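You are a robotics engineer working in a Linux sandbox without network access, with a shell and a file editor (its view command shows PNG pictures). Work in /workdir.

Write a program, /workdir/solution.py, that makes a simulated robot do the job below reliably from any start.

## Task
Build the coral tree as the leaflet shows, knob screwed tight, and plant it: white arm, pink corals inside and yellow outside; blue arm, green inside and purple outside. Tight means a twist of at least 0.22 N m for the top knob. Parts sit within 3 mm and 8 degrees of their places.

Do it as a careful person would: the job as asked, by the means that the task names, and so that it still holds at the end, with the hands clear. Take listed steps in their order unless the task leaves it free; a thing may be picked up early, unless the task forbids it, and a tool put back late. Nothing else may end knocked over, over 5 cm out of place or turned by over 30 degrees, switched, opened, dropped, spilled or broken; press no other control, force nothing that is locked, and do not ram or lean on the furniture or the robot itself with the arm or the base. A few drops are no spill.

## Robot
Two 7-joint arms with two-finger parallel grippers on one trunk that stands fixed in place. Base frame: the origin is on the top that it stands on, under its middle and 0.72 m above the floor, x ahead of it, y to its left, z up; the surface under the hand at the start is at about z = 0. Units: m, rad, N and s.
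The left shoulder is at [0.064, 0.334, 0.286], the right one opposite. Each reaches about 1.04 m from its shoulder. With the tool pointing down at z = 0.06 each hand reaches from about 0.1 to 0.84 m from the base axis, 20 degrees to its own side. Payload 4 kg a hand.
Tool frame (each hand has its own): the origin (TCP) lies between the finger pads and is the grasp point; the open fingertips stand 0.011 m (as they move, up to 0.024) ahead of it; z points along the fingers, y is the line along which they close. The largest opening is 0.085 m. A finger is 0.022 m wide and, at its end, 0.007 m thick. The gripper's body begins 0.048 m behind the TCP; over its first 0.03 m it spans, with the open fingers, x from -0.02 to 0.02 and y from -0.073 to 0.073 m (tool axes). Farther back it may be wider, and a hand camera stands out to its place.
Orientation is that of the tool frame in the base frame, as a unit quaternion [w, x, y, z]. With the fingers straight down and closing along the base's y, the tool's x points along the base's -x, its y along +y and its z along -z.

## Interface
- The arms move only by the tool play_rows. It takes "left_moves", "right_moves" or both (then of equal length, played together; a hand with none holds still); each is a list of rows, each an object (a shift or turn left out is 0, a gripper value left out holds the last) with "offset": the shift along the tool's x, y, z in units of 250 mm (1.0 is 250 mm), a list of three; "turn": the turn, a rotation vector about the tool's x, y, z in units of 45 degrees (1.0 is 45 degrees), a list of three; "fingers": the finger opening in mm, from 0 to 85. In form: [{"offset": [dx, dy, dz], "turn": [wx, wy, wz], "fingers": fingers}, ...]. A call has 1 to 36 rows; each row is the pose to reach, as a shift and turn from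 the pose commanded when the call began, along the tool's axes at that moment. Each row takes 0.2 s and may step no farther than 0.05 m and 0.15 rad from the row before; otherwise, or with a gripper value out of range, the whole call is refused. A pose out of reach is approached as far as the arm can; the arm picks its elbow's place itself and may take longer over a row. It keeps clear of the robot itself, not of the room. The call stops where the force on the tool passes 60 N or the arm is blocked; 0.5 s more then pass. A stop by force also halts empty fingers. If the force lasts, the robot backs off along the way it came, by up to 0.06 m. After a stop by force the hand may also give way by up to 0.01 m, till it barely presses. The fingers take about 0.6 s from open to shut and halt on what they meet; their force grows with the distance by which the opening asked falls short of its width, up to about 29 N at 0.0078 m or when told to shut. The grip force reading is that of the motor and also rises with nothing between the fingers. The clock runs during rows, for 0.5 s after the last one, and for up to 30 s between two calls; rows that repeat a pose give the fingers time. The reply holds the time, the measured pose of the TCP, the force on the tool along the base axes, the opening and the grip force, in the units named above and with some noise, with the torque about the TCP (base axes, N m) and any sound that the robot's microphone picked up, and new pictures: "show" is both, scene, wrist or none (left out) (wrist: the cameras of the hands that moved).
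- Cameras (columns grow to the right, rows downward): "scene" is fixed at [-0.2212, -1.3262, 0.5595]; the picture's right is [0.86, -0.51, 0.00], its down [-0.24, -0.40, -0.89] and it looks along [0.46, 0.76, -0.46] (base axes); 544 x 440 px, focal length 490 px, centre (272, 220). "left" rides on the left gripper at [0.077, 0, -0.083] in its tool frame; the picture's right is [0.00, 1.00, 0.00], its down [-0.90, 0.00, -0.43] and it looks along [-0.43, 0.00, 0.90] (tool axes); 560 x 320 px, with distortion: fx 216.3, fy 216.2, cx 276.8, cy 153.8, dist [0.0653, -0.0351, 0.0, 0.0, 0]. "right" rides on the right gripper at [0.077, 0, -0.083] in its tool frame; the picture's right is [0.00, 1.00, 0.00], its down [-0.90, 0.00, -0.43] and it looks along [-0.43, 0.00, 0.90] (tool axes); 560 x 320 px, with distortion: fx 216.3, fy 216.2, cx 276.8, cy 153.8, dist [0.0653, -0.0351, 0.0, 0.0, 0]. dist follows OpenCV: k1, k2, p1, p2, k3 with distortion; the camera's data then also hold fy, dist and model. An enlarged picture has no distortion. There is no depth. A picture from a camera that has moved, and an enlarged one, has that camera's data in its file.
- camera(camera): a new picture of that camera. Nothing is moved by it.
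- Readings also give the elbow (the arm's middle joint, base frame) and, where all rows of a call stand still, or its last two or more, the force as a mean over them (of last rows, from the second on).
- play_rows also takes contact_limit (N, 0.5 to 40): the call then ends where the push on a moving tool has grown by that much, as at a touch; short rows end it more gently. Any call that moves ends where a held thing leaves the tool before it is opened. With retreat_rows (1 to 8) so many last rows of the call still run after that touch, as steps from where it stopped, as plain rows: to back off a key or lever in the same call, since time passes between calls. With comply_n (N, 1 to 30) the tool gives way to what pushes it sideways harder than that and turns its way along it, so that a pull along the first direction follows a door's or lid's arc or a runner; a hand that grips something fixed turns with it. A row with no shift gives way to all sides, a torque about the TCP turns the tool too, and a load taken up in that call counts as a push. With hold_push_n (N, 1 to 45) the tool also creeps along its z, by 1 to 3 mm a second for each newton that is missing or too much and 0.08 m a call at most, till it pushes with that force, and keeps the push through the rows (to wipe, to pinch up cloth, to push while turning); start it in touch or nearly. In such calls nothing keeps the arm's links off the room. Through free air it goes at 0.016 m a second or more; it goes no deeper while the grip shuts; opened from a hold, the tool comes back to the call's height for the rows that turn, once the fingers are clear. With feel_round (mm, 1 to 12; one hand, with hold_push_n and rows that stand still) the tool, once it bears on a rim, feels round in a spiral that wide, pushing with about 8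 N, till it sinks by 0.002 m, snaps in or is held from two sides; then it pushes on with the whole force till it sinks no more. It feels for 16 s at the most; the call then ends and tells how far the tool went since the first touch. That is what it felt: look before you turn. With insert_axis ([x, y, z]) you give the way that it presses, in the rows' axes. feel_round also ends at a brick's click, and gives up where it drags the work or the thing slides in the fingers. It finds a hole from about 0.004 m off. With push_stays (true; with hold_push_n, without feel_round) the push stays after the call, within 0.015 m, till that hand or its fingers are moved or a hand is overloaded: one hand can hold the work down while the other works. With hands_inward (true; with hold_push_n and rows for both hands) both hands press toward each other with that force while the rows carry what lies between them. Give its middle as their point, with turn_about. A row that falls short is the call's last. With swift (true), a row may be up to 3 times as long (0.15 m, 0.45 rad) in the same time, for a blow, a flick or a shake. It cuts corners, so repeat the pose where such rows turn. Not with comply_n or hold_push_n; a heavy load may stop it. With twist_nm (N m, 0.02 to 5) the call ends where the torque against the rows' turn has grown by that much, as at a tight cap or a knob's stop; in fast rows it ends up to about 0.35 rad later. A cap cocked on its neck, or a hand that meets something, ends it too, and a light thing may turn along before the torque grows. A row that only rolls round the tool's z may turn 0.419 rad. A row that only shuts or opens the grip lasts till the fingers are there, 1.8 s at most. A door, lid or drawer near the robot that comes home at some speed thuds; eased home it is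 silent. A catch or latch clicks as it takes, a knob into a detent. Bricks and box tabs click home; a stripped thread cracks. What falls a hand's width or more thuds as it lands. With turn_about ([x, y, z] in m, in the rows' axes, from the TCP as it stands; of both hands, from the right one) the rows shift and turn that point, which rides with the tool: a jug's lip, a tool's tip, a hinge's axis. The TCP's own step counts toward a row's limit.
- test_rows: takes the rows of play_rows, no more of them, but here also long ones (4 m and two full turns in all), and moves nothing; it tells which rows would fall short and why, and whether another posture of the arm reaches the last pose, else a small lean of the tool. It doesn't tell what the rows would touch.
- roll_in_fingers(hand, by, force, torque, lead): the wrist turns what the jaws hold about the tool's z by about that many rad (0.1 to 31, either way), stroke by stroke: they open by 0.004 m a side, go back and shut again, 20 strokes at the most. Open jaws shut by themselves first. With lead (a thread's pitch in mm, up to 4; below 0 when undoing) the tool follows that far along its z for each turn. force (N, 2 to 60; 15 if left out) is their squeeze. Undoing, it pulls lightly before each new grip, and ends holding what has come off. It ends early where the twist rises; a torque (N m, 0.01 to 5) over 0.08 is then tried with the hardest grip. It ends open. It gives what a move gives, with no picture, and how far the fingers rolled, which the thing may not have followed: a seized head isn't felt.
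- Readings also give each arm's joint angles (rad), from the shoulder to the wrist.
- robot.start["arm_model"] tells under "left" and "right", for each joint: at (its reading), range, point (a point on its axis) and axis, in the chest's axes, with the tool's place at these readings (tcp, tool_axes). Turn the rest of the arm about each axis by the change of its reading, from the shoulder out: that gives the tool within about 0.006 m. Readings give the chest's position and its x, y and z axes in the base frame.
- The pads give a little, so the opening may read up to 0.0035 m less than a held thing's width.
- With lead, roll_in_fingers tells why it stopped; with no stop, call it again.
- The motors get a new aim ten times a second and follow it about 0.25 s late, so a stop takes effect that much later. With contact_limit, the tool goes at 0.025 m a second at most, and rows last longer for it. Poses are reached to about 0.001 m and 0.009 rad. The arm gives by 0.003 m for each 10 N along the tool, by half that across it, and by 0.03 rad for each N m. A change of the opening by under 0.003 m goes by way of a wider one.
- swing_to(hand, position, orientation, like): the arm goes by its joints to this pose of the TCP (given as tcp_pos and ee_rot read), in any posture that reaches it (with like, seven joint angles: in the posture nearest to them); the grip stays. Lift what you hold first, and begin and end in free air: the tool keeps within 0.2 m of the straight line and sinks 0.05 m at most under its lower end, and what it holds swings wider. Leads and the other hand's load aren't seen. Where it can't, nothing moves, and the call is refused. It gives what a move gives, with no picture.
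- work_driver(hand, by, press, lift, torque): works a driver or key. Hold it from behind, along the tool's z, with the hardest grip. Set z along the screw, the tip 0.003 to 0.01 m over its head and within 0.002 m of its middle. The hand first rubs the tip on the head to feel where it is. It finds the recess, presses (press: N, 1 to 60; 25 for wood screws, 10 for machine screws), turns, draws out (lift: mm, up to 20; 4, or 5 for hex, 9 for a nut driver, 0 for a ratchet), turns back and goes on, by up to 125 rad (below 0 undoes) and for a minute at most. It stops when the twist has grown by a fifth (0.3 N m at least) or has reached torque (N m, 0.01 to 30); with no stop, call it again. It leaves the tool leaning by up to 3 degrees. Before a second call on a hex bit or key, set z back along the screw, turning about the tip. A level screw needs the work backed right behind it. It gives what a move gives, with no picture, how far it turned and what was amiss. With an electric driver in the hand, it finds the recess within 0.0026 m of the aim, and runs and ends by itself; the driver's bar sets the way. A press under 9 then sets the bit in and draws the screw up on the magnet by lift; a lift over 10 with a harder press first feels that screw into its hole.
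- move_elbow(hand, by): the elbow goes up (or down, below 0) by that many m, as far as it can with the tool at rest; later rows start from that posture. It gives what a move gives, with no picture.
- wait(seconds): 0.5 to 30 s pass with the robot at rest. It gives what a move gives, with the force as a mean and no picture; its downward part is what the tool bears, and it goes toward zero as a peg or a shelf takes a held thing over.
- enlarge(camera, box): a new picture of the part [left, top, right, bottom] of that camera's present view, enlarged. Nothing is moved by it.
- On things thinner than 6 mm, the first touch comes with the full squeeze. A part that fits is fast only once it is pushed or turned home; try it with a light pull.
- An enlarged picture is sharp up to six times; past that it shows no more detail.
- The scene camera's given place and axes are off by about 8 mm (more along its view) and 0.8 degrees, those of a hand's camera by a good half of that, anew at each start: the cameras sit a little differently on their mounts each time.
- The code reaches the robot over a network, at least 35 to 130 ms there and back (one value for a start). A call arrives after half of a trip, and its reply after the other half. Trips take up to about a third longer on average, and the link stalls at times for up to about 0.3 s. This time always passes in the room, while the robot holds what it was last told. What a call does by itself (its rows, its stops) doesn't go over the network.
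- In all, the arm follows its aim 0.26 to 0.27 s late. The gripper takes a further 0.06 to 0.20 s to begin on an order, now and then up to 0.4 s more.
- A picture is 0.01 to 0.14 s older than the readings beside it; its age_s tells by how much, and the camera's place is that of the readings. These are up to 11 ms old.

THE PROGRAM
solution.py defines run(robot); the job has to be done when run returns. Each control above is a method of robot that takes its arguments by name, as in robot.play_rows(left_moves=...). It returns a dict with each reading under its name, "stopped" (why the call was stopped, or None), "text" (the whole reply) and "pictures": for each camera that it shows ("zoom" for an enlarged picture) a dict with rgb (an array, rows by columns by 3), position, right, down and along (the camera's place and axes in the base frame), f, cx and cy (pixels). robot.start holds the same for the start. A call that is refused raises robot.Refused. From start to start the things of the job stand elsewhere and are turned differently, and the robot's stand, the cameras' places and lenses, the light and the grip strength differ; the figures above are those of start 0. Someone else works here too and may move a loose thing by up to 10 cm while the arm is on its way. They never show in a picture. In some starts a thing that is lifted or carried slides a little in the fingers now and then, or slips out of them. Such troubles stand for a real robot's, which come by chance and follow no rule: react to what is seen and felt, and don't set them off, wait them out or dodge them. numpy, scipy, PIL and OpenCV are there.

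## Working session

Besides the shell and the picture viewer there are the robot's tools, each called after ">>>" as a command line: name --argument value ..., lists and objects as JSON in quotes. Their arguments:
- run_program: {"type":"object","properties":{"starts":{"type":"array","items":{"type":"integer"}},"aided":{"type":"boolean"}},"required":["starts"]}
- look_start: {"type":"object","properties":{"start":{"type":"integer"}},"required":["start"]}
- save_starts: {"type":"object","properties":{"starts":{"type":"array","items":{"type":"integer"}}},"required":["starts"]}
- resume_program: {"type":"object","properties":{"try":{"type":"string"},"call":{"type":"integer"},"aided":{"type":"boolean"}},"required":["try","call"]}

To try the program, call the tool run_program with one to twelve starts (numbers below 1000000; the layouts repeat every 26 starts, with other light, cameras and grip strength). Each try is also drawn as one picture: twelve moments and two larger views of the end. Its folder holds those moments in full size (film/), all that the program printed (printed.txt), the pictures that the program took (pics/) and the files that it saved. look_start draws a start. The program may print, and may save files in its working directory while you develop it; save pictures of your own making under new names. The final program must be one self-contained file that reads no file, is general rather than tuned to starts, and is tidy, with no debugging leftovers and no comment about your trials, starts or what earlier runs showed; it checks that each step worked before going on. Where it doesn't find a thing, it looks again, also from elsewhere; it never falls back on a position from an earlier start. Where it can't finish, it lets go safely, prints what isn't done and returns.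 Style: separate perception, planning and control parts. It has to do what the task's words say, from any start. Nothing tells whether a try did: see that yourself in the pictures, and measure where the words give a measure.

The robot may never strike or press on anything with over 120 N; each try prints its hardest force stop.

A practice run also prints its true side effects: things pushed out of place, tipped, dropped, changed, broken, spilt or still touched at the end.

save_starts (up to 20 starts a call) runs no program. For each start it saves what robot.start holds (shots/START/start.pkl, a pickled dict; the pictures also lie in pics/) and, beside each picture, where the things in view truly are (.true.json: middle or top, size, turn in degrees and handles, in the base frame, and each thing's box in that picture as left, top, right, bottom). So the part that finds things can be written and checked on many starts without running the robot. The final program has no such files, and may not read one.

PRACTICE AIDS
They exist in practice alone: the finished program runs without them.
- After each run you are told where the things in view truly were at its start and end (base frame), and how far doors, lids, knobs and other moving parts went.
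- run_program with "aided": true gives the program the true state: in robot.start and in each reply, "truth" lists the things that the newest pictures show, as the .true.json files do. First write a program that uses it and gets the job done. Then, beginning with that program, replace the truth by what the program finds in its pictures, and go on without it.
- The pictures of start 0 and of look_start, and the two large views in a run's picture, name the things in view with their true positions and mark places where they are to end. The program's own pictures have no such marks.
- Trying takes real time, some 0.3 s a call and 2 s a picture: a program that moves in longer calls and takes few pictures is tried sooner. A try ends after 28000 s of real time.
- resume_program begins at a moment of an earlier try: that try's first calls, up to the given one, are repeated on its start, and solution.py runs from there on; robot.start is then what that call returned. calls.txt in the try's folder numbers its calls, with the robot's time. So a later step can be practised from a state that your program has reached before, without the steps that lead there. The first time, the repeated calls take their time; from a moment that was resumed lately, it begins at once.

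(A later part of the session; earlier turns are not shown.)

```bash
cd /workdir && cat src/5_planning.py
```

```text
# ======================================================================================
# Planning
# ======================================================================================

AMPLE = 0.015       # more clearance than this counts for nothing
RELEASE = 0.012     # the fingers open by this much to let go
EASY = 3.5          # a plan that costs less than this is taken without a look at roundabout ones
TILTS = (0, 12, -12, 22, -22, 30, -30, 38, -38, 48, -48, -53, 62, 70, 90, -90)
UPWARD = np.vstack([Z, ring(0.6, 0.8, corners=8), ring(0.98, 0.2, corners=8)])


@dataclass(eq=False)
class Grip:
    tool: np.ndarray        # in the frame of the thing
    width: float
    cost: float
    is_rough: bool = False  # then the thing may turn as the fingers close

    @property
    def least_width(self):
        return 0.006 if self.is_rough else self.width - 0.0035


@dataclass(eq=False)
class Seat:
    """Where a thing is to go: it fits there in that many turns about z, and sinks by `depth` on the way."""
    place: np.ndarray       # in the frame of the base, if there is one
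    turns: int
    depth: float = 0.0
    base: Thing = None
    rest: np.ndarray = field(default_factory=lambda: np.eye(4))

    @property
    def pose(self):
        return self.base.pose @ self.place if self.base else self.place

    @property
    def ways(self):
        return [turn(Z * 2 * np.pi * k / self.turns) @ self.rest for k in range(self.turns)]


@dataclass(eq=False)
class Pick:
    grasp: np.ndarray
    hover: np.ndarray
    opening: float
    cost: float


@dataclass(eq=False)
class Transfer:
    arm: "Arm"
    thing: Thing
    grip: Grip
    pick: Pick
    seat: Seat
    turned: np.ndarray      # the thing's pose in the frame of the seat
    cost: float             # with that of the transfers that have to follow

    @property
    def outcome(self):
        return {self.thing: self.seat.pose @ self.turned}


@lru_cache(None)
def grips(kind):
    """The ways to hold the kind's body between the pads, best first."""
    found = []
    for yaw in np.arange(0, 360, 15 if kind.is_round else 90):
        length, width = kind.size[:2] if yaw % 180 == 0 else kind.size[1::-1]
        if width > 0.065:
            continue
        pad = np.array(list(itertools.product(np.linspace(-0.011, 0.011, 23), [0], np.linspace(-0.036, 0, 37))))
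        for tilt in TILTS:
            axes = pointing_down(0, tilt * DEGREE)
            points = apply(axes, pad + Z * fingertip(width))
            height = kind.grip_floor - points[:, 2].min()
            middle = points[points[:, 2] + height < kind.size[2], 0].mean()
            offsets = (0, 0.03, -0.03, 0.045, -0.045, 0.065, -0.065) if length > 0.1 else (0,)
            if abs(tilt) > 45:      # fit for a thing on its side: the fingertips stay clear of what it lies on
                middle -= math.copysign(max(0, (np.sign(tilt) * (middle - points[:, 0])).max() + 0.0025 - length / 2), tilt)
            for offset in offsets:
                cost = min(abs(tilt) / (60 if kind.size[2] > 0.03 else 32), 2) ** 2 + (5 * offset / length) ** 2
                cost += 0.3 * (kind.peg and tilt > 0)       # the coral then hides its hole from the camera
                found.append(Grip(turn(Z * yaw * DEGREE) @ shift(offset - middle, 0, height) @ axes, width, cost))
    return sorted(found, key=lambda grip: grip.cost)


def rough_grips(thing):
    """Grips in any turn on a thing that lies on its side. They serve only to get it out of a tight place."""
    points = apply(thing.pose, thing.kind.corners)
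    middle = points.mean(0)
    for tilt, yaw in itertools.product(np.array([0, 25, -25, 45, -45, 60]) * DEGREE, np.arange(0, 360, 15) * DEGREE):
        tool = frame(middle) @ pointing_down(yaw, tilt)
        across = (points - middle) @ tool[:3, 1]
        past_middle = (middle[2] - thing.solids[0].low[2] - 0.003 - 0.011 * abs(math.sin(tilt))) / math.cos(tilt)
        tool = tool @ shift(0, (across.min() + across.max()) / 2, past_middle - fingertip(thing.kind.size[1]))
        if np.ptp(across) < 0.072:
            yield Grip(inverse(thing.pose) @ tool, np.ptp(across), 6 + 2 * tilt ** 2, is_rough=True)


def grips_from_above(thing, may_be_rough):
    """Those grips that have the fingers point downward and close on the level, best first."""
    exact = [grip for grip in grips(thing.kind)
             if thing.pose[2] @ grip.tool[:, 2] < -0.25 and abs(thing.pose[2] @ grip.tool[:, 1]) < 0.2]
    return exact + list(rough_grips(thing) if may_be_rough else ())


def sphere_cloud(solids, margin):
    return np.vstack([solid.spheres() for solid in solids]) + (0, 0, 0, margin)


@lru_cache(None)
def hand_spheres(millimetres):
    return [sphere_cloud(solids, margin)
            for solids, margin in zip(hand_shape(millimetres / 1000), (0.0005, 0.003, 0.007))]


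@lru_cache(None)
def load_spheres(kind):
    return sphere_cloud(kind.solids, 0.0)


class Room:
    """Solids to keep clear of. As much as `leeway` of the usual margins may be used up."""

    def __init__(self, solids, leeway):
        self.planes = np.array([solid.planes for solid in solids]).reshape(-1, 10, 4)
        self.low = np.array([solid.low for solid in solids]).reshape(-1, 3)
        self.high = np.array([solid.high for solid in solids]).reshape(-1, 3)
        self.leeway = leeway

    def slack(self, spheres, pose=np.eye(4), margin=0.0):
        """The least gap, beyond the margin, between these spheres and the solids."""
        centres = apply(pose, spheres[:, :3]).astype(np.float32)
        reach = spheres[:, 3].max() + margin + AMPLE
        near = self.planes[((self.low < centres.max(0) + reach) & (self.high > centres.min(0) - reach)).all(1)]
        if not len(near):
            return AMPLE
        return min(AMPLE, ((near[..., :3] @ centres.T + near[..., 3:]).max(1) - spheres[:, 3]).min() - margin + self.leeway)

    def hand_cost(self, poses, opening, margin=0.0):
        """A cost that rises as the hand comes near anything on its way through the poses; endless if it touches."""
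        fingers, *others = hand_spheres(round(opening * 1000))
        least = AMPLE
        for pose in poses:
            least = min([least] + [self.slack(spheres, pose, margin) for spheres in others])
            if least < 0 or self.slack(fingers, pose, margin) < 0:
                return math.inf
        return (1 - least / AMPLE) ** 2

    def load_passes(self, kind, poses, margin):
        return all(self.slack(load_spheres(kind), pose, margin) >= 0 for pose in poses)

    def links_pass(self, kinematics, joints):
        elbow, wrist, tool = kinematics.forward(joints)
        centres = np.vstack([np.linspace(elbow, wrist, 9), np.linspace(wrist, apply(tool, -0.19 * Z), 4)])
        return self.slack(np.insert(centres, 3, 0.06, axis=1)) >= 0


def reach_cost(kinematics, poses):
    """The worst strain on the joints on the way through the poses."""
    worst, joints = 0.0, None
    for pose in poses:
        before, joints = joints, kinematics.solve(pose, joints)
        worst = max(worst, kinematics.strain(joints))
        if worst == math.inf:
            break
        if before is not None and abs(joints - before).max() > 0.3:
            worst = math.inf if abs(joints - before).max() > 2 else max(worst, 2.0)
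    return worst


def way_cost(arm, room, poses, opening):
    """The cost of a straight way that leads from free air in to the work."""
    cost = reach_cost(arm.kinematics, poses)
    if cost < math.inf:
        cost += room.hand_cost(poses[::-1], opening)
    if cost < math.inf and room.links_pass(arm.kinematics, arm.kinematics.solve(poses[-1])):
        return cost
    return math.inf


def bends(poses):
    """The first and the last of these evenly spaced poses, and those at which their way bends."""
    return [pose for k, pose in enumerate(poses)
            if k in (0, len(poses) - 1) or not np.allclose(poses[k - 1] + poses[k + 1], 2 * pose)]


def stages(kinematics, first, last):
    """Postures that divide a swing. The robot would take a way of its own for one that strays or sinks far."""
    way = np.array([kinematics.forward(joints)[2][:3, 3] for joints in np.linspace(first, last, 9)])
    stray = np.linalg.norm(way - np.linspace(way[0], way[-1], 9), axis=1).max()
    if stray < 0.15 and way[:, 2].min() > way[[0, -1], 2].min() - 0.03:
        return [np.array(last)]
    middle = np.add(first, last) / 2
    return stages(kinematics, first, middle) + stages(kinematics, middle, last)


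def joint_travel(a, b):
    return float(abs(a - b) @ (0.1, 0.1, 0.0, 0.1, 0.05, 0.05, 0.05))


def above_seat(pose, seat):
    return shift(z=max(seat.depth + 0.035, 0.06)) @ pose


class Planner:
    def __init__(self, scene, arms):
        self.scene, self.arms = scene, arms
        self.failed = []        # transfers that went wrong; grips like theirs are shunned
        self.leeway = 0.0       # raised for a transfer that cannot be made with the usual margins

    def room(self, arm, without=()):
        """What this arm has to keep clear of while the other one is parked."""
        solids = self.scene.obstacles(without) + [arm.kinematics.column]
        for other in self.arms:
            if other is not arm:
                pose = self.parking_pose(other)
                solids += other.kinematics.links(other.kinematics.solve(pose)) + [cylinder(0.2, -0.18, 0.02).moved(pose)]
        return Room(solids, self.leeway)

    @staticmethod
    def parking_pose(arm):
        x, y, _ = arm.kinematics.shoulder
        return on_table(x, y, math.copysign(65 * DEGREE, y)) @ shift(0.28, 0, 0.45) @ pointing_down(np.pi)

    def pick(self, arm, room, thing, grip):
        """The best way in to take the thing with this grip, or None."""
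        pose, grasp = thing.pose, thing.pose @ grip.tool
        if arm.kinematics.strain(arm.kinematics.solve(grasp)) == math.inf:
            return None
        ways = [(Z, 0.0)] + [(-grasp[:3, 2], 0.5)] * bool(grasp[2, 2] > -0.97 and not thing.base)
        for (away, way_price), (gap, gap_price) in itertools.product(ways, ((0.011, 0.0), (0.007, 0.3), (0.004, 1.0))):
            hover = frame(0.08 * away) @ grasp
            way, opening = straight(hover, grasp), min(grip.width + 2 * gap, WIDE_OPEN)
            cost = way_cost(arm, room, way, opening)
            if cost < math.inf:
                cost += room.hand_cost([grasp], grip.width) + min(room.hand_cost([shift(z=0.06) @ hover], opening), 1.5)
            if cost < math.inf and room.load_passes(
                    thing.kind, [frame(p[:3, 3] - grasp[:3, 3]) @ pose for p in way[:-1]], -0.006):
                cost += sum(max(0, 2.5 - 4 * angle(grasp, plan.pick.grasp @ turn(Z * by))) for by in (0, np.pi)
                            for plan in self.failed if plan.thing is thing and distance(grasp, plan.pick.grasp) < 0.02)
                return Pick(grasp, hover, opening, cost + way_price + gap_price)
        return None

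    def can_pick(self, thing):
        rooms = {arm: self.room(arm, [thing]) for arm in self.arms}
        choice = grips_from_above(thing, may_be_rough=thing.is_toppled)
        return any(self.pick(arm, rooms[arm], thing, grip) for grip in choice for arm in self.arms)

    def put_cost(self, arm, room, tool, grip, seat):
        if arm.kinematics.strain(arm.kinematics.solve(tool)) == math.inf:
            return math.inf
        return way_cost(arm, room, straight(above_seat(tool, seat), tool), grip.width + RELEASE)

    def put(self, arm, seat):
        """The best turn in which the thing that the arm holds can be put into the seat, or None."""
        room, grip = self.room(arm), Grip(inverse(arm.in_hand), arm.opening, 0.0)
        best, limit = None, math.inf
        for turned in seat.ways:
            tool = seat.pose @ turned @ grip.tool
            cost = self.put_cost(arm, room, tool, grip, seat)
            if cost < limit:
                cost += 2 * joint_travel(arm.joints, arm.kinematics.solve(tool))
            if cost < limit:
                best, limit = turned, cost
        return best

    def transfer(self, thing, seat, limit=math.inf):
        """The best way to bring the thing to the seat with one grip, or None if none costs less than the limit."""
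        best, choice = None, grips_from_above(thing, may_be_rough=seat.rest[2, 2] < 0.7)
        for arm in sorted(self.arms, key=lambda a: a.price):
            room, known = self.room(arm, [thing]), {}
            for grip in choice:
                if arm.price + grip.cost >= limit:
                    break
                if thing.kind is KNOB and seat.base and grip.tool[2, 2] > -0.999:
                    continue
                puts = []
                for turned in seat.ways:
                    tool = seat.pose @ turned @ grip.tool
                    key = (tool + 2).round(4).tobytes()
                    if key not in known:
                        known[key] = self.put_cost(arm, room, tool, grip, seat), arm.kinematics.solve(tool)
                    if arm.price + grip.cost + known[key][0] < limit:
                        puts.append((turned, *known[key]))
                pick = puts and self.pick(arm, room, thing, grip)
                if not pick:
                    continue
                at_pick = arm.kinematics.solve(pick.hover)
                for turned, put_cost, at_put in puts:
                    cost = (arm.price + grip.cost + pick.cost + put_cost
                            + joint_travel(arm.joints, at_pick) + joint_travel(at_pick, at_put))
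                    if cost < limit:
                        best, limit = Transfer(arm, thing, grip, pick, seat, turned, cost), cost
        return best

    def via_free_place(self, thing, then, limit, later=None):
        """The best transfer of the thing to a free place, given the plan that `then(limit)` makes afterwards.

        `later` tells where other things will be by that time.
        """
        best, later = None, later or {}
        for stop in self.free_places(thing, later)[:14] if self.can_pick(thing) else ():
            first = self.transfer(thing, stop, limit - 0.5)
            if first:
                with self.scene.supposing({**later, **first.outcome}):
                    second = then(limit - 0.5 - first.cost)
                if second:
                    first.cost += second.cost + 0.5
                    best, limit = first, first.cost - 0.3
        return best

    def relay(self, thing, seat, limit=math.inf, later=None):
        """The first of two transfers that bring the thing to the seat, or None."""
        return self.via_free_place(thing, lambda rest: self.transfer(thing, seat, rest), limit, later)

    def make_way(self, thing, seat, limit=math.inf):
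        """A transfer of another part that stands in the way, or None."""
        def then(rest):
            return self.transfer(thing, seat, rest) or (rest == math.inf and self.relay(thing, seat))

        def nearness(other):
            return min(distance(other.pose, thing.pose), distance(other.pose, seat.pose))

        parts = [other for other in self.scene.standing([thing]) if other.state == "loose" and other.kind not in (STAND, TRAY)]
        for other in sorted(parts, key=nearness)[:4]:
            with self.scene.supposing({other: shift(z=-1)}):
                helps = then(limit - 1)
            plan = helps and self.via_free_place(other, then, limit)
            if plan:
                return plan
        return None

    def next_transfer(self, things, seat):
        """The first transfer of the best way to get one of the things to the seat, or None."""
        best = None
        for way in (self.transfer, self.relay, self.make_way):
            for thing in things:
                best = way(thing, seat, best.cost if best else math.inf) or best
            if best and best.cost < EASY:
                break
        return best

    def seat(self, step):
        base = self.scene.all(step.base)[0]
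        return Seat(step.seat, step.kind.fits or 24, step.depth, base)

    def open_steps(self):
        """The steps that are still to be done, in their order."""
        return [step for step in STEPS if all(distance(thing.pose, self.seat(step).pose) > 0.02
                                              for thing in self.scene.all(step.kind, "fitted"))]

    def plan(self, step):
        """The next transfer toward getting this step done, or None."""
        for leeway in (0.0, 0.003):
            self.leeway = leeway
            plan = step.kind is WHITE_ARM and self.forestall([each for each in self.open_steps() if each.base is STAND])
            plan = plan or self.next_transfer(self.scene.all(step.kind, "loose"), self.seat(step))
            if plan:
                return plan
        return None

    def forestall(self, steps):
        """A transfer that takes a part out of where the tree will close in on it during these steps, or None."""
        later = {}
        for step in steps:
            seat = self.seat(step)
            thing = next(thing for thing in self.scene.all(step.kind, "loose") if thing not in later)
            if any(solid.gap(thing.middle) < 0.15 for other in later for solid in Thing(other.kind, later[other]).solids):
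                with self.scene.supposing(later):
                    plan = self.transfer(thing, seat, EASY) or self.next_transfer([thing], seat)
                early = (not plan or plan.cost > EASY) and self.relay(thing, seat, plan.cost - 0.5 if plan else math.inf, later)
                if early:
                    return early
            later[thing] = seat.pose
        return None

    def free_places(self, thing, later):
        """Seats for a short stop, those with most room and in easy reach first."""
        tray = self.scene.all(TRAY)[0]
        holes = [Seat(hole, 24, thing.kind.peg, tray) for hole in self.scene.free_holes(tray, thing) if thing.kind.peg]
        as_it_lies = frame(-thing.middle * (1, 1, 0) - Z * thing.solids[0].low[2]) @ thing.pose
        ways_up = [np.eye(4)] * (not thing.kind.peg) + [as_it_lies] * thing.is_toppled
        ys = np.arange(self.scene.span[0] + 0.06, self.scene.span[1] - 0.1, 0.02)
        places = np.array(list(itertools.product(np.arange(0.1, 0.5, 0.02), ys, [0.0])))
        solids = self.scene.obstacles([thing])[1:] + self.scene.fixtures
        solids += [solid for other in later for solid in Thing(other.kind, later[other]).solids]
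        room = np.min([solid.gap(places + Z * max(solid.low[2], 0)) for solid in solids], axis=0) - thing.kind.radius
        out = np.min([np.linalg.norm((places - arm.kinematics.shoulder)[:, :2], axis=1) for arm in self.arms], axis=0)
        merit = np.minimum(room, 0.05) + 0.5 * np.minimum(out, 0.3) - 0.03 * np.linalg.norm(places - thing.middle, axis=1)
        chosen = []
        for k in np.argsort(-merit):
            if room[k] > 0.012 and all(np.linalg.norm(places[k] - other) > 0.06 for other in chosen):
                chosen.append(places[k])
        return holes + [Seat(frame(place), 24, rest=rest) for place in chosen for rest in ways_up]

    @staticmethod
    def passage_cost(arm, room, poses, margin=0.0):
        """The cost of taking the hand, as it is and with its load, through these poses."""
        if arm.load and not room.load_passes(arm.load.kind, [pose @ arm.in_hand for pose in poses], margin):
            return math.inf
        return room.hand_cost(poses, arm.opening, margin)

    def ladder(self, arm, room, pose):
        """Poses that lead step by step from this one up into open air."""
        def cost(way):
            after = frame(0.04 * way) @ rungs[-1]
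            joints = arm.kinematics.solve(after)
            if joints is None or not room.links_pass(arm.kinematics, joints):
                return math.inf
            return (arm.kinematics.strain(joints) + 1.5 * (1 - way[2])
                    + min(self.passage_cost(arm, room, straight(rungs[-1], after)[1:]), 5)
                    + self.passage_cost(arm, room, straight(rungs[-1], after)[1:], -0.003)
                    + min(self.passage_cost(arm, room, [after], 0.015), 1))

        rungs = [pose]
        while rungs[-1][2, 3] < 0.44 and len(rungs) < 14:
            way = Z if cost(Z) < 0.3 else min(UPWARD, key=cost)
            if cost(way) == math.inf:
                break
            rungs.append(frame(0.04 * way) @ rungs[-1])
        return rungs

    def route(self, arm, goal, floor=0.0):
        """The lowest clear way to the goal, or None: poses to climb, postures to swing and poses to sink through."""
        room, kinematics = self.room(arm), arm.kinematics

        @lru_cache(None)
        def is_clear(first, last):
            postures = np.linspace(first, last, 3 + int(abs(np.subtract(last, first)).max() / 0.06))[1:-1]
            return (self.passage_cost(arm, room, [kinematics.forward(joints)[2] for joints in postures], 0.018) < math.inf
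                    and all(room.links_pass(kinematics, joints) for joints in postures[::2]))

        ladders = [self.ladder(arm, room, pose) for pose in (arm.pose, goal)]
        ends = [[rungs[:k + 1] for k, rung in enumerate(rungs) if rung[2, 3] > floor or rung is rungs[-1]] for rungs in ladders]
        pairs = sorted(itertools.product(*ends), key=lambda pair: len(pair[0]) + len(pair[1]))
        aloft = kinematics.solve(shift(0.38, kinematics.shoulder[1], 0.45) @ pointing_down(np.pi))
        for rolls, (up, down) in itertools.product(("on the way", "first", "last", "aloft"), pairs):
            first, last = arm.joints if len(up) == 1 else kinematics.solve(up[-1]), kinematics.solve(down[-1])
            if last is None:
                continue
            at = {"first": first, "last": last, "aloft": aloft}.get(rolls)
            between = [] if at is None else [(*at[:6], first[6]), (*at[:6], last[6])]
            postures = list(dict.fromkeys([tuple(first), *between, tuple(last)]))
            swings = list(zip(postures, postures[1:]))
            if all(is_clear(*swing) for swing in swings):
                return bends(up), [stage for swing in swings for stage in stages(kinematics, *swing)], bends(down)[::-1]
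        return None

    def viewpoint(self, arm, point, away, facing=None, slant=0.0):
        """A pose from which the camera looks down on the point from that far, and its cost; or (None, inf).

        `facing` is the hand's preferred turn about the vertical, `slant` that of the line of sight from it.
        """
        room, solids = self.room(arm), self.scene.blockers()
        solids = [solid for solid in solids if solid.gap(point) > 0.01] + [a.kinematics.column for a in self.arms]
        sights = np.vstack([Z] + [ring(math.sin(a * DEGREE), math.cos(a * DEGREE), corners=8) for a in (14, 28, 42)])
        options = []
        for yaw, tilt in itertools.product(range(0, 360, 30), (25, 5)):
            axes = pointing_down(yaw * DEGREE, tilt * DEGREE)
            askew = 0 if facing is None else 1 - math.cos(yaw * DEGREE - facing)
            for sight in sights:
                pose = frame(point + away * sight) @ axes @ frame(-CAMERA_MOUNT[:3, 3])
                x, y, z = apply(inverse(pose @ CAMERA_MOUNT), point)
                joints = arm.kinematics.solve(pose)
                strain = arm.kinematics.strain(joints)
                if strain < math.inf and abs(x) < 0.75 * z and -0.45 * z < y < 0.3 * z:
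                    cost = 3 * (math.acos(sight[2]) - slant) ** 2 + 2 * (y / z) ** 2 + joint_travel(arm.joints, joints)
                    options.append((cost + strain + askew, pose, joints))
        for cost, pose, joints in sorted(options, key=lambda option: option[0]):
            eye = apply(pose, CAMERA_MOUNT[:3, 3])
            if (self.passage_cost(arm, room, [pose], 0.025) < math.inf and room.links_pass(arm.kinematics, joints)
                    and not hidden(eye, point[None], solids, 0.008)[0]):
                return pose, cost
        return None, math.inf
```

```bash
cd /workdir && cat src/3_perception.py
```

```text
# ======================================================================================
# Perception
# ======================================================================================

# For each cue: its weights on red, green and blue, and the relative step at a clear edge.
CUES = {
    "white": ((0.33, 0.34, 0.33), 0.22),
    "dark": ((-0.33, -0.34, -0.33), 0.45),
    "slate": ((-1, 0, 1), 0.14),
    "blue": ((-1, 0, 1), 0.5),
    "warm": ((1, 0, -1), 0.5),
    "yellow": ((0.5, 0.5, -1), 0.4),
    "orange": ((1, -0.7, -0.3), 0.5),
    "pink": ((0.8, -1, 0.2), 0.25),
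    "green": ((-0.5, 1, -0.5), 0.25),
    "purple": ((0.4, -1, 0.6), 0.25),
}


class Camera:
    """What has been learnt of a hand's camera: its true seat on its mount, and its colour cast."""

    def __init__(self):
        self.error = np.zeros(6)
        self.gains = None
        self.is_calibrated = False


class View:
    """An undistorted picture of a hand's camera."""

    def __init__(self, picture, camera, tool, hand_solids):
        self.camera, self.tool, self.hand_solids = camera, tool, hand_solids
        self.raw = picture["rgb"]
        self.given = camera_place(picture)
        self.focal, self.centre = picture["f"], np.array([picture["cx"], picture["cy"]]) - 0.5
        self.size = np.array(self.raw.shape[1::-1])
        self._images = {}
        self.refresh()

    def refresh(self):
        """Takes over the camera's newest calibration."""
        self.pose = self.given @ twist(self.camera.error)
        self.eye = self.pose[:3, 3]
        self.rgb = self.raw.astype(np.float32) * (1 if self.camera.gains is None else self.camera.gains)
        self._images.clear()

    def balance(self):
        """Sets the camera's gains so that the table in this wide view is grey."""
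        self.camera.gains = self.table_colour().mean() / self.table_colour()
        self.refresh()

    def project(self, points, pose=None):
        pose = self.pose if pose is None else pose
        local = (points - pose[:3, 3]) @ pose[:3, :3]
        return self.centre + self.focal * local[..., :2] / np.maximum(local[..., 2:], 1e-3)

    def scale(self, point):
        """Pixels for each metre at that point."""
        return self.focal / max((point - self.eye) @ self.pose[:3, 2], 0.02)

    def contains(self, pixels, border=3):
        return ((pixels >= border) & (pixels < self.size - 1 - border)).all(-1)

    def cue(self, name, blur=0.7):
        key = (name, round(blur, 1))
        if key not in self._images:
            self._images[key] = cv2.GaussianBlur(self.rgb @ np.float32(CUES[name][0]), (0, 0), key[1])
        return self._images[key]

    def steps(self, name, blur):
        """The cue's gradient, scaled so that a clear edge has a length of one."""
        key = (name, round(blur, 1), "steps")
        if key not in self._images:
            cue = self.cue(name, blur)
            gradient = np.dstack([cv2.Sobel(cue, -1, 1, 0), cv2.Sobel(cue, -1, 0, 1)]) / 8
            gain = 2.2 * np.hypot(blur, 1.0) / CUES[name][1] / (self.cue("white", blur) + 15)
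            self._images[key] = (gradient * gain[..., None]).astype(np.float32)
        return self._images[key]

    def mask(self, solids):
        """The pixels that these solids cover."""
        mask = np.zeros(self.raw.shape[:2], np.uint8)
        for solid in solids:
            corners = solid.corners()
            if ((corners - self.eye) @ self.pose[:3, 2]).min() > 0.005:
                cv2.fillConvexPoly(mask, cv2.convexHull(self.project(corners).astype(np.int32)), 1)
        return mask > 0

    def table_colour(self):
        """The commonest colour that is not dark, which is that of the table in a wide view."""
        if "table" not in self._images:
            pixels = self.rgb[~self.mask(self.hand_solids)][::7]
            light = pixels.mean(1)
            low, high = np.percentile(light, (40, 80))
            self._images["table"] = np.median(pixels[(light >= low) & (light <= high)], axis=0)
        return self._images["table"]

    def likeness(self, colour):
        """For each pixel, from 0 to 1, how well it goes with that colour."""
        def ramp(value, low, high):
            return np.clip((value - low) / (high - low), 0, 1)

        def over(a, b):
            return (a - b) / (a + b + 12)

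        if colour in self._images:
            return self._images[colour]
        r, g, b = cv2.split(self.rgb)
        light = (r + g + b) / self.table_colour().sum()
        rules = {
            "white": lambda: ramp(light, 0.3, 1.3) * ramp(abs(over(r, b)), 0.3, 0.15),
            "dark": lambda: ramp(light, 0.52, 0.2),
            "slate": lambda: ramp(over(b, r), 0.04, 0.1) * ramp(over(b, r), 0.4, 0.3) * ramp(light, 0.2, 0.35),
            "blue": lambda: ramp(over(b, r), 0.25, 0.4) * ramp(over(g, r), 0.05, 0.15),
            "yellow": lambda: ramp(over(g, b), 0.16, 0.3) * ramp(over(r, g), 0.3, 0.2) * ramp(over(r, g), -0.06, 0),
            "orange": lambda: ramp(over(r, g), 0.2, 0.35) * ramp(over(g, b), 0.0, 0.12),
            "pink": lambda: (ramp(over(r, g), 0.08, 0.16) * ramp(over(b, g), 0.0, 0.05)
                             * ramp(abs(over(r, b) - 0.19), 0.22, 0.16)),
            "green": lambda: ramp(over(g, r), 0.04, 0.1) * ramp(over(g, b), 0.04, 0.12),
            "purple": lambda: ramp(over(b, g), 0.18, 0.3) * ramp(over(r, g), 0.02, 0.08) * ramp(over(b, r), 0.05, 0.15),
        }
        return self._images.setdefault(colour, rules[colour]().astype(np.float32))


def camera_place(picture):
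    axes = np.array([picture["right"], picture["down"], picture["along"]]).T
    return frame(picture["position"], Rotation.from_matrix(axes).as_matrix())


def sample(image, pixels):
    """The image's values at a two-dimensional array of pixel positions."""
    return cv2.remap(image, pixels.astype(np.float32), None, cv2.INTER_LINEAR, borderMode=cv2.BORDER_REPLICATE)


def outline(view, kind, pose, blockers, count=160):
    """Points on the kind's contours that the view would show, in the kind's frame.

    Gives the points, their inward normals in the picture, their contours' numbers, and the share in sight.
    """
    eye = apply(inverse(pose), view.eye)
    loops = []
    for number, contour in enumerate(kind.contours):
        if contour.shows(eye, pose[2, :3]):
            pixels = view.project(apply(pose, contour.corners))
            order = cv2.convexHull(pixels.astype(np.float32), returnPoints=False)[:, 0]
            order = np.r_[order, order[0]]
            along = np.r_[0, np.cumsum(np.linalg.norm(np.diff(pixels[order], axis=0), axis=1) + 1e-9)]
            loops.append((number, contour.corners[order], pixels[order], along))
    density = count / max(sum(math.sqrt(loop[3][-1]) for loop in loops), 1)
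    points, normals, numbers = [np.zeros((0, 3))], [np.zeros((0, 2))], [np.zeros(0, int)]
    for number, corners, pixels, along in loops:
        n = int(np.clip(along[-1] / np.clip(math.sqrt(along[-1]) / density, 1.5, 10), 8, 600))
        at = (np.arange(n) + 0.5) * along[-1] / n
        side = np.searchsorted(along, at) - 1
        length = np.diff(along)[side, None]
        points.append(corners[side] + (corners[side + 1] - corners[side]) * (at - along[side])[:, None] / length)
        normals.append((pixels[side + 1] - pixels[side])[:, ::-1] * (-1, 1) / length)
        numbers.append(np.full(n, number))
    points, normals, numbers = map(np.concatenate, (points, normals, numbers))
    placed = apply(pose, points)
    seen = view.contains(view.project(placed))
    seen[seen] = ~hidden(view.eye, placed[seen], view.hand_solids + list(blockers), 0.0015)
    return points[seen], normals[seen], numbers[seen], seen.mean() if len(seen) else 0.0


@dataclass(eq=False)
class Edges:
    """Edges found in a view, each with the point of the kind's contours that it belongs to."""
    view: View
    points: np.ndarray
    normals: np.ndarray
    numbers: np.ndarray
    pixels: np.ndarray
    strength: np.ndarray
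    trust: np.ndarray       # low where a dark thing meets its own shadow
    in_sight: float

    def misses(self, pose, camera_pose=None):
        """By how many pixels each point lies inside its edge."""
        return ((self.view.project(apply(pose, self.points), camera_pose) - self.pixels) * self.normals).sum(1)


def find_edges(view, kind, pose, blockers, reach):
    """Looks across each contour, `reach` to either side, for the step in the contour's cue."""
    points, normals, numbers, in_sight = outline(view, kind, pose, blockers)
    pixels = view.project(apply(pose, points))
    if kind is SHORT_COLLAR:    # the walls of its hole are as light as its top, so no rim shows above them
        wall = ((view.project(apply(pose, points * (1, 1, 0) + kind.middle)) - pixels) * normals).sum(1)
        points, normals, numbers, pixels = (each[(numbers == 0) | (wall < 0)] for each in (points, normals, numbers, pixels))
    strength = np.zeros(len(points))
    span = max(2.0, reach * view.scale(apply(pose, kind.middle)))
    offsets = np.arange(-np.ceil(span) - 2.5, np.ceil(span) + 2.6, 0.5)
    for number in np.unique(numbers):
        cues, mine = kind.contours[number].cues.split(), numbers == number
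        lines = pixels[mine, None] + normals[mine, None] * offsets[:, None]
        aside = normals[mine, None, ::-1] * (1.2, -1.2)
        profiles = np.array([sum(sample(view.cue(cue), lines + k * aside) for k in (-1, 0, 1)) / 3 / CUES[cue][1]
                             for cue in cues])
        light = sample(view.cue("white"), lines)[:, 5:-5]
        slope = profiles[..., 6:-2] - profiles[..., 2:-6]
        before, here, after = slope[..., :-2], slope[..., 1:-1], slope[..., 2:]
        contrast = (profiles[..., 10:] - profiles[..., :-10]) / (light + 15)
        contrast = np.where((here >= before) & (here > after) & (here > 0), contrast, 0)
        best = np.argmax(contrast.max(0) * np.exp(-(offsets[5:-5] / span) ** 2), axis=1)
        each = np.arange(len(best))
        at = (contrast.argmax(0)[each, best], each, best)
        fine = 0.25 * (after[at] - before[at]) / np.maximum(2 * here[at] - before[at] - after[at], 1e-6)
        pixels[mine] += normals[mine] * (offsets[5:-5][best] + np.clip(fine, -0.25, 0.25))[:, None]
        strength[mine] = np.clip((contrast[at] - 0.2) / 0.6, 0, 1)
    at_foot = apply(pose, points)[:, 2] < min(kind.solids[0].moved(pose).low[2], PLATE_TOP) + 0.002
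    return Edges(view, points, normals, numbers, pixels, strength,
                 strength * np.where(at_foot & (kind.colour == "dark"), 0.05, 1), in_sight)


@dataclass(eq=False)
class Sighting:
    pose: np.ndarray
    quality: float          # the share of the contours in sight that lies on edges
    edges: list

    @property
    def in_sight(self):
        return max(e.in_sight for e in self.edges)


PLANAR, ROCKING = (0.02, 0.02, 0, 0, 0, 0.5), (0.02, 0.02, 0, 0, 0.1, 0.5)
TURNING, RISING = (0, 0, 0, 0, 0, 0.05), (0.001, 0.001, 0.02, 0, 0, 0.05)


def refine(views, kind, pose, blockers=(), plane=None, freedom=PLANAR, reaches=(0.003, 0.0015, 0.001)):
    """Fits the kind's contours to the edges near them.

    `freedom` tells how far the thing may shift along and turn about the axes of `plane`, by default the table's.
    """
    plane = frame(apply(pose, kind.middle)) if plane is None else plane
    moves = np.diag(freedom)[np.nonzero(freedom)]
    local = inverse(plane) @ pose
    amounts = np.zeros(len(moves))
    scales = [view.scale(plane[:3, 3]) for view in views]
    tolerances = [max(0.7, 0.0003 * scale) for scale in scales]
    for reach in reaches:
        edges = [find_edges(view, kind, pose, blockers, reach) for view in views]
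        trust = np.concatenate([e.trust for e in edges])

        def misses(values):
            moved = plane @ twist(values @ moves) @ local
            return np.concatenate([e.misses(moved) / t for e, t in zip(edges, tolerances)])

        for softness in (reach / 0.0007, 1.5, 1.0):
            now = misses(amounts)
            slopes = np.array([(misses(amounts + d) - now) / 1e-3 for d in np.eye(len(moves)) * 1e-3])
            weighted = slopes * trust / (1 + (now / softness) ** 2)
            amounts -= np.linalg.solve(weighted @ slopes.T + 10 * np.eye(len(moves)), weighted @ now + 10 * amounts)
        pose = plane @ twist(amounts @ moves) @ local
    strength = np.concatenate([e.strength for e in edges])
    quality = np.mean(strength * np.exp(-(misses(amounts) / 2) ** 2)) if len(strength) >= 12 else 0.0
    return Sighting(pose, float(quality), edges)


def search(view, kind, pose, spread, turns, blockers=(), plane=None):
    """The pose that suits the view best among shifts of up to `spread` in the plane and those turns in it."""
    plane = frame(apply(pose, kind.middle)) if plane is None else plane
    scale = view.scale(plane[:3, 3])
    step = max(spread / 8, 0.001, 1.2 / scale)
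    line = np.arange(-np.ceil(spread / step), np.ceil(spread / step) + 1) * step
    shifts = np.array(list(itertools.product(line, line))) @ plane[:3, :2].T
    best = (-np.inf, pose)
    for by in turns:
        turned = plane @ turn(Z * by) @ inverse(plane) @ pose
        points, normals, numbers, _ = outline(view, kind, turned, blockers, 80)
        total = np.zeros(len(shifts))
        for number in np.unique(numbers):
            mine = numbers == number
            pixels = view.project(apply(turned, points[mine]) + shifts[:, None])
            steps = np.array([sample(view.steps(cue, max(0.7, 0.45 * step * scale)), pixels)
                              for cue in kind.contours[number].cues.split()])
            across = (steps * normals[mine]).sum(-1)
            along = abs(steps[..., 0] * normals[mine, 1] - steps[..., 1] * normals[mine, 0])
            total += (np.tanh(np.maximum(across - 0.5 * along, 0).max(0) * 0.8) * view.contains(pixels)).sum(1)
        score = total / (len(points) + 5) - 0.02 * np.linalg.norm(shifts, axis=1) / spread
        if score.max() > best[0]:
            best = (score.max(), frame(shifts[score.argmax()]) @ turned)
    return best[1]


def turns_within(kind, limit):
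    """Turns of up to `limit` to either side, close enough to each other for a search."""
    n = int(np.ceil(limit / min(0.003 / kind.radius, 0.12)))
    return sorted(np.linspace(-limit, limit, 2 * n + 1), key=abs)


def locate(view, kind, pose, blockers=(), spread=0.010, swivel=0.1, plane=None):
    """Finds a thing that is near that pose."""
    rough = search(view, kind, pose, spread, turns_within(kind, swivel), blockers, plane)
    return refine([view], kind, rough, blockers, plane)


def between_pads(kind, in_hand):
    """A pose in the tool frame as the shut pads leave it: centred between them and square to them."""
    closing = in_hand[1, :3]
    across = closing * (1, 1, 0) if kind.is_round else np.round(closing)
    across = in_hand[:3, :3] @ across / np.linalg.norm(across)
    squared = turn(np.cross(across, Y)) @ in_hand
    return shift(y=-apply(squared, kind.middle)[1]) @ squared


def locate_held(view, kind, in_hand):
    """Finds a held thing, which may have slid along the pads."""
    pads = view.tool @ frame(0.014 * Z, np.transpose([Z, X, Y]))
    return locate(view, close_up(kind), view.tool @ in_hand, spread=0.008, swivel=0.3, plane=pads)


def colour_share(view, kind, pose, blockers=()):
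    """How well the pixels just within the kind's outline go with its colour."""
    points, normals, numbers, _ = outline(view, kind, pose, blockers)
    own = np.array([c.cues.startswith(kind.colour) and not c.is_hole for c in kind.contours])[numbers]
    if not own.any():
        return 0.0
    pixels = view.project(apply(pose, points[own])) + normals[own] * 0.0023 * view.scale(apply(pose, kind.middle))
    return float(sample(view.likeness(kind.colour), pixels[None]).mean())


def by_colour(seen, kind, blockers):
    """The sighting, rated down if its colour is not that of the kind."""
    share = np.mean([colour_share(edges.view, kind, seen.pose, blockers) for edges in seen.edges])
    return replace(seen, quality=seen.quality * min(1.0, share / 0.55))


def table_map(view, image, height, cell, blockers=()):
    """The image as seen from straight above, for things of that height: (map, where it is valid, cell places)."""
    xs = np.arange(-0.12, 0.66, cell)
    ys = view.eye[1] + np.arange(-0.66, 0.66, cell)
    places = np.dstack(np.meshgrid(xs, ys) + (np.full((len(ys), len(xs)), height),))
    pixels = view.project(places)
    valid = view.contains(pixels) & (sample(view.mask(view.hand_solids + list(blockers)).astype(np.float32), pixels) == 0)
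    left, top, width, rows = cv2.boundingRect(valid.astype(np.uint8))
    part = np.s_[top:top + max(rows, 1), left:left + max(width, 1)]
    return sample(image, pixels[part]), valid[part], places[part]


def stencil(kind, pose, cell):
    """A filter that answers to the kind's colour within its outline from above, and not around it or in its holes."""
    half = int((kind.radius + 0.012) / cell)
    body, holes = np.zeros((2, 2 * half + 1, 2 * half + 1), np.uint8)
    for contour in kind.contours:
        if contour.is_hole or contour.cues.startswith(kind.colour):
            corners = (apply(pose, contour.corners) - apply(pose, kind.middle))[:, :2] / cell + half
            cv2.fillConvexPoly(holes if contour.is_hole else body,
                               cv2.convexHull(np.round(corners * 16).astype(np.int32)), 1, shift=4)
    holes = cv2.erode(holes, np.ones((2, 2), np.uint8)) * (kind.colour != "dark")
    around = cv2.dilate(body, np.ones((2 * int(0.008 / cell) + 1,) * 2, np.uint8)) - body
    face = body * (1 - holes)
    hole_weight = 0.6 if holes.sum() > 4 else 0.0
    return (face / face.sum() - hole_weight * holes / max(holes.sum(), 1)
            - (1 - hole_weight) * around / around.sum()).astype(np.float32)


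def detect(view, kind, blockers, rest, most=5):
    """Sightings of the kind anywhere in the view, in the pose `rest` shifted and turned on the level."""
    cell = 0.002 if kind.radius < 0.05 else 0.004
    middle = apply(rest, kind.middle)
    height = kind.solids[0].moved(rest).high[2] if kind.contours[0].facing is not None else middle[2]
    likeness, valid, places = table_map(view, view.likeness(kind.colour), height, cell, blockers)
    if valid.sum() < 100:
        return []
    likeness = np.where(valid, likeness, np.median(likeness[valid]))
    period = 2 * np.pi / (kind.fits or 24) if rest[2, 2] > 0.99 else 2 * np.pi
    yaws = np.linspace(0, period, int(np.ceil(period / min(0.012 / kind.radius, 0.27))), endpoint=False)
    answers = np.array([cv2.filter2D(likeness, -1, stencil(kind, turn(Z * yaw) @ rest, cell),
                                     borderType=cv2.BORDER_REPLICATE) for yaw in yaws])
    best = answers.max(0) * valid
    sightings = []
    for _ in range(most):
        at = np.unravel_index(best.argmax(), best.shape)
        if best[at] < 0.15:
            break
        best[np.linalg.norm(places - places[at], axis=2) < max(0.02, kind.size[1] / 2)] = 0
        pose = on_table(*places[at][:2], yaws[answers[:, at[0], at[1]].argmax()]) @ shift(*-middle[:2]) @ rest
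        swivel = period / 2 if kind.radius < 0.05 and kind.fits else period / len(yaws)
        seen = by_colour(locate(view, kind, pose, blockers, 0.004 + 2 * cell, swivel), kind, blockers)
        seen.quality *= min(1.0, seen.in_sight / 0.7)
        sightings.append(seen)
    return sightings


def apart(sightings, kind):
    """The sightings from the best on, without those that are at the place of a better one."""
    kept = []
    for seen in sorted(sightings, key=lambda s: -s.quality):
        if all(distance(seen.pose @ frame(kind.middle), other.pose @ frame(kind.middle)) > 0.015 for other in kept):
            kept.append(seen)
    return kept


def detect_parts(views, kind, blockers, rest):
    """Like detect, but each sighting is fitted and rated in all views that show it."""
    for seen in apart([seen for view in views for seen in detect(view, kind, blockers, rest) if seen.quality > 0.35], kind):
        showing = [view for view in views if outline(view, kind, seen.pose, blockers)[3] > 0.8 * seen.in_sight]
        seen = by_colour(refine(showing or [seen.edges[0].view], kind, seen.pose, blockers), kind, blockers)
        yield replace(seen, quality=seen.quality * min(1.0, seen.in_sight / 0.7))


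def crowns(view, kind, blockers, height, cell=0.0015):
    """The middles of the patches, taken to be at that height, that have the colour and size of this coral's crown."""
    likeness, valid, places = table_map(view, view.likeness(kind.colour), height, cell, blockers)
    mask = cv2.morphologyEx(np.uint8(likeness > 0.4), cv2.MORPH_CLOSE, np.ones((3, 3)))
    _, labels, boxes, _ = cv2.connectedComponentsWithStats(mask * valid)
    return [places[labels == k].mean(0) for k, (_, _, *sides, area) in enumerate(boxes)
            if k and area * cell ** 2 > 0.00015 and 0.012 < min(sides) * cell and max(sides) * cell < 0.055]


def detect_corals(views, kind, blockers, level):
    """Sightings of the coral on a face of that height. It lies on its side if disc and peg show beside the crown."""
    def lying(view, crown, tilt):
        on_rim = frame(crown * (1, 1, 0) + Z * (level + 0.014)) @ shift(x=0.005 - kind.extras[0].pose[2, 3])
        own = turn(Y * tilt) @ shift(z=-0.007)
        pose = search(view, kind, on_rim @ own, 0.008, np.arange(0, 360, 10) * DEGREE, blockers, frame(crown))
        return refine(views, kind, pose, blockers, pose @ inverse(own), ROCKING)

    for view in views:
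        for crown in crowns(view, kind, blockers, level + 0.02):
            seen = max((lying(view, crown, tilt * DEGREE) for tilt in (62, 76, 90, 104, 118)), key=lambda s: s.quality)
            upright = Sighting(frame(crown * (1, 1, 0) + Z * (level + kind.peg)), 0.7, seen.edges)
            yield replace(seen, quality=seen.quality + 0.3) if seen.quality > 0.5 else upright


def fit_camera(camera, groups, known=None):
    """Finds the camera's seat on its mount. Each group holds one thing's sightings; gives the things' poses.

    `known` holds their poses as another camera has measured them.
    """
    starts = known or [max(group, key=lambda s: s.quality).pose for group in groups]
    expected = np.r_[0.004, 0.004, 0.008, 0.008, 0.008, 0.008,
                     np.tile((2e-5, 2e-5, 2e-4, 0.0003) if known else (1, 1, 1, 0.0003), len(groups))]

    def poses_of(values):
        return [pose @ on_table(*own[:3]) for pose, own in zip(starts, values[6:].reshape(-1, 4))]

    def misses(values):
        seat, rows = twist(values[:6]), []
        for group, pose, swell in zip(groups, poses_of(values), values[9::4]):
            for sighting in group:
                edges = sighting.edges[0]
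                off = edges.misses(pose, edges.view.given @ seat) / edges.view.scale(pose[:3, 3]) + swell
                rows.append(off[edges.trust > 0.6])
        return np.concatenate(rows)

    guess = np.r_[camera.error, np.zeros(4 * len(groups))]
    best = least_squares(lambda values: np.r_[misses(values) / 0.0004, values / expected], guess,
                         loss="soft_l1", x_scale=1e-3, max_nfev=40).x
    camera.error = best[:6]
    return poses_of(best)
```

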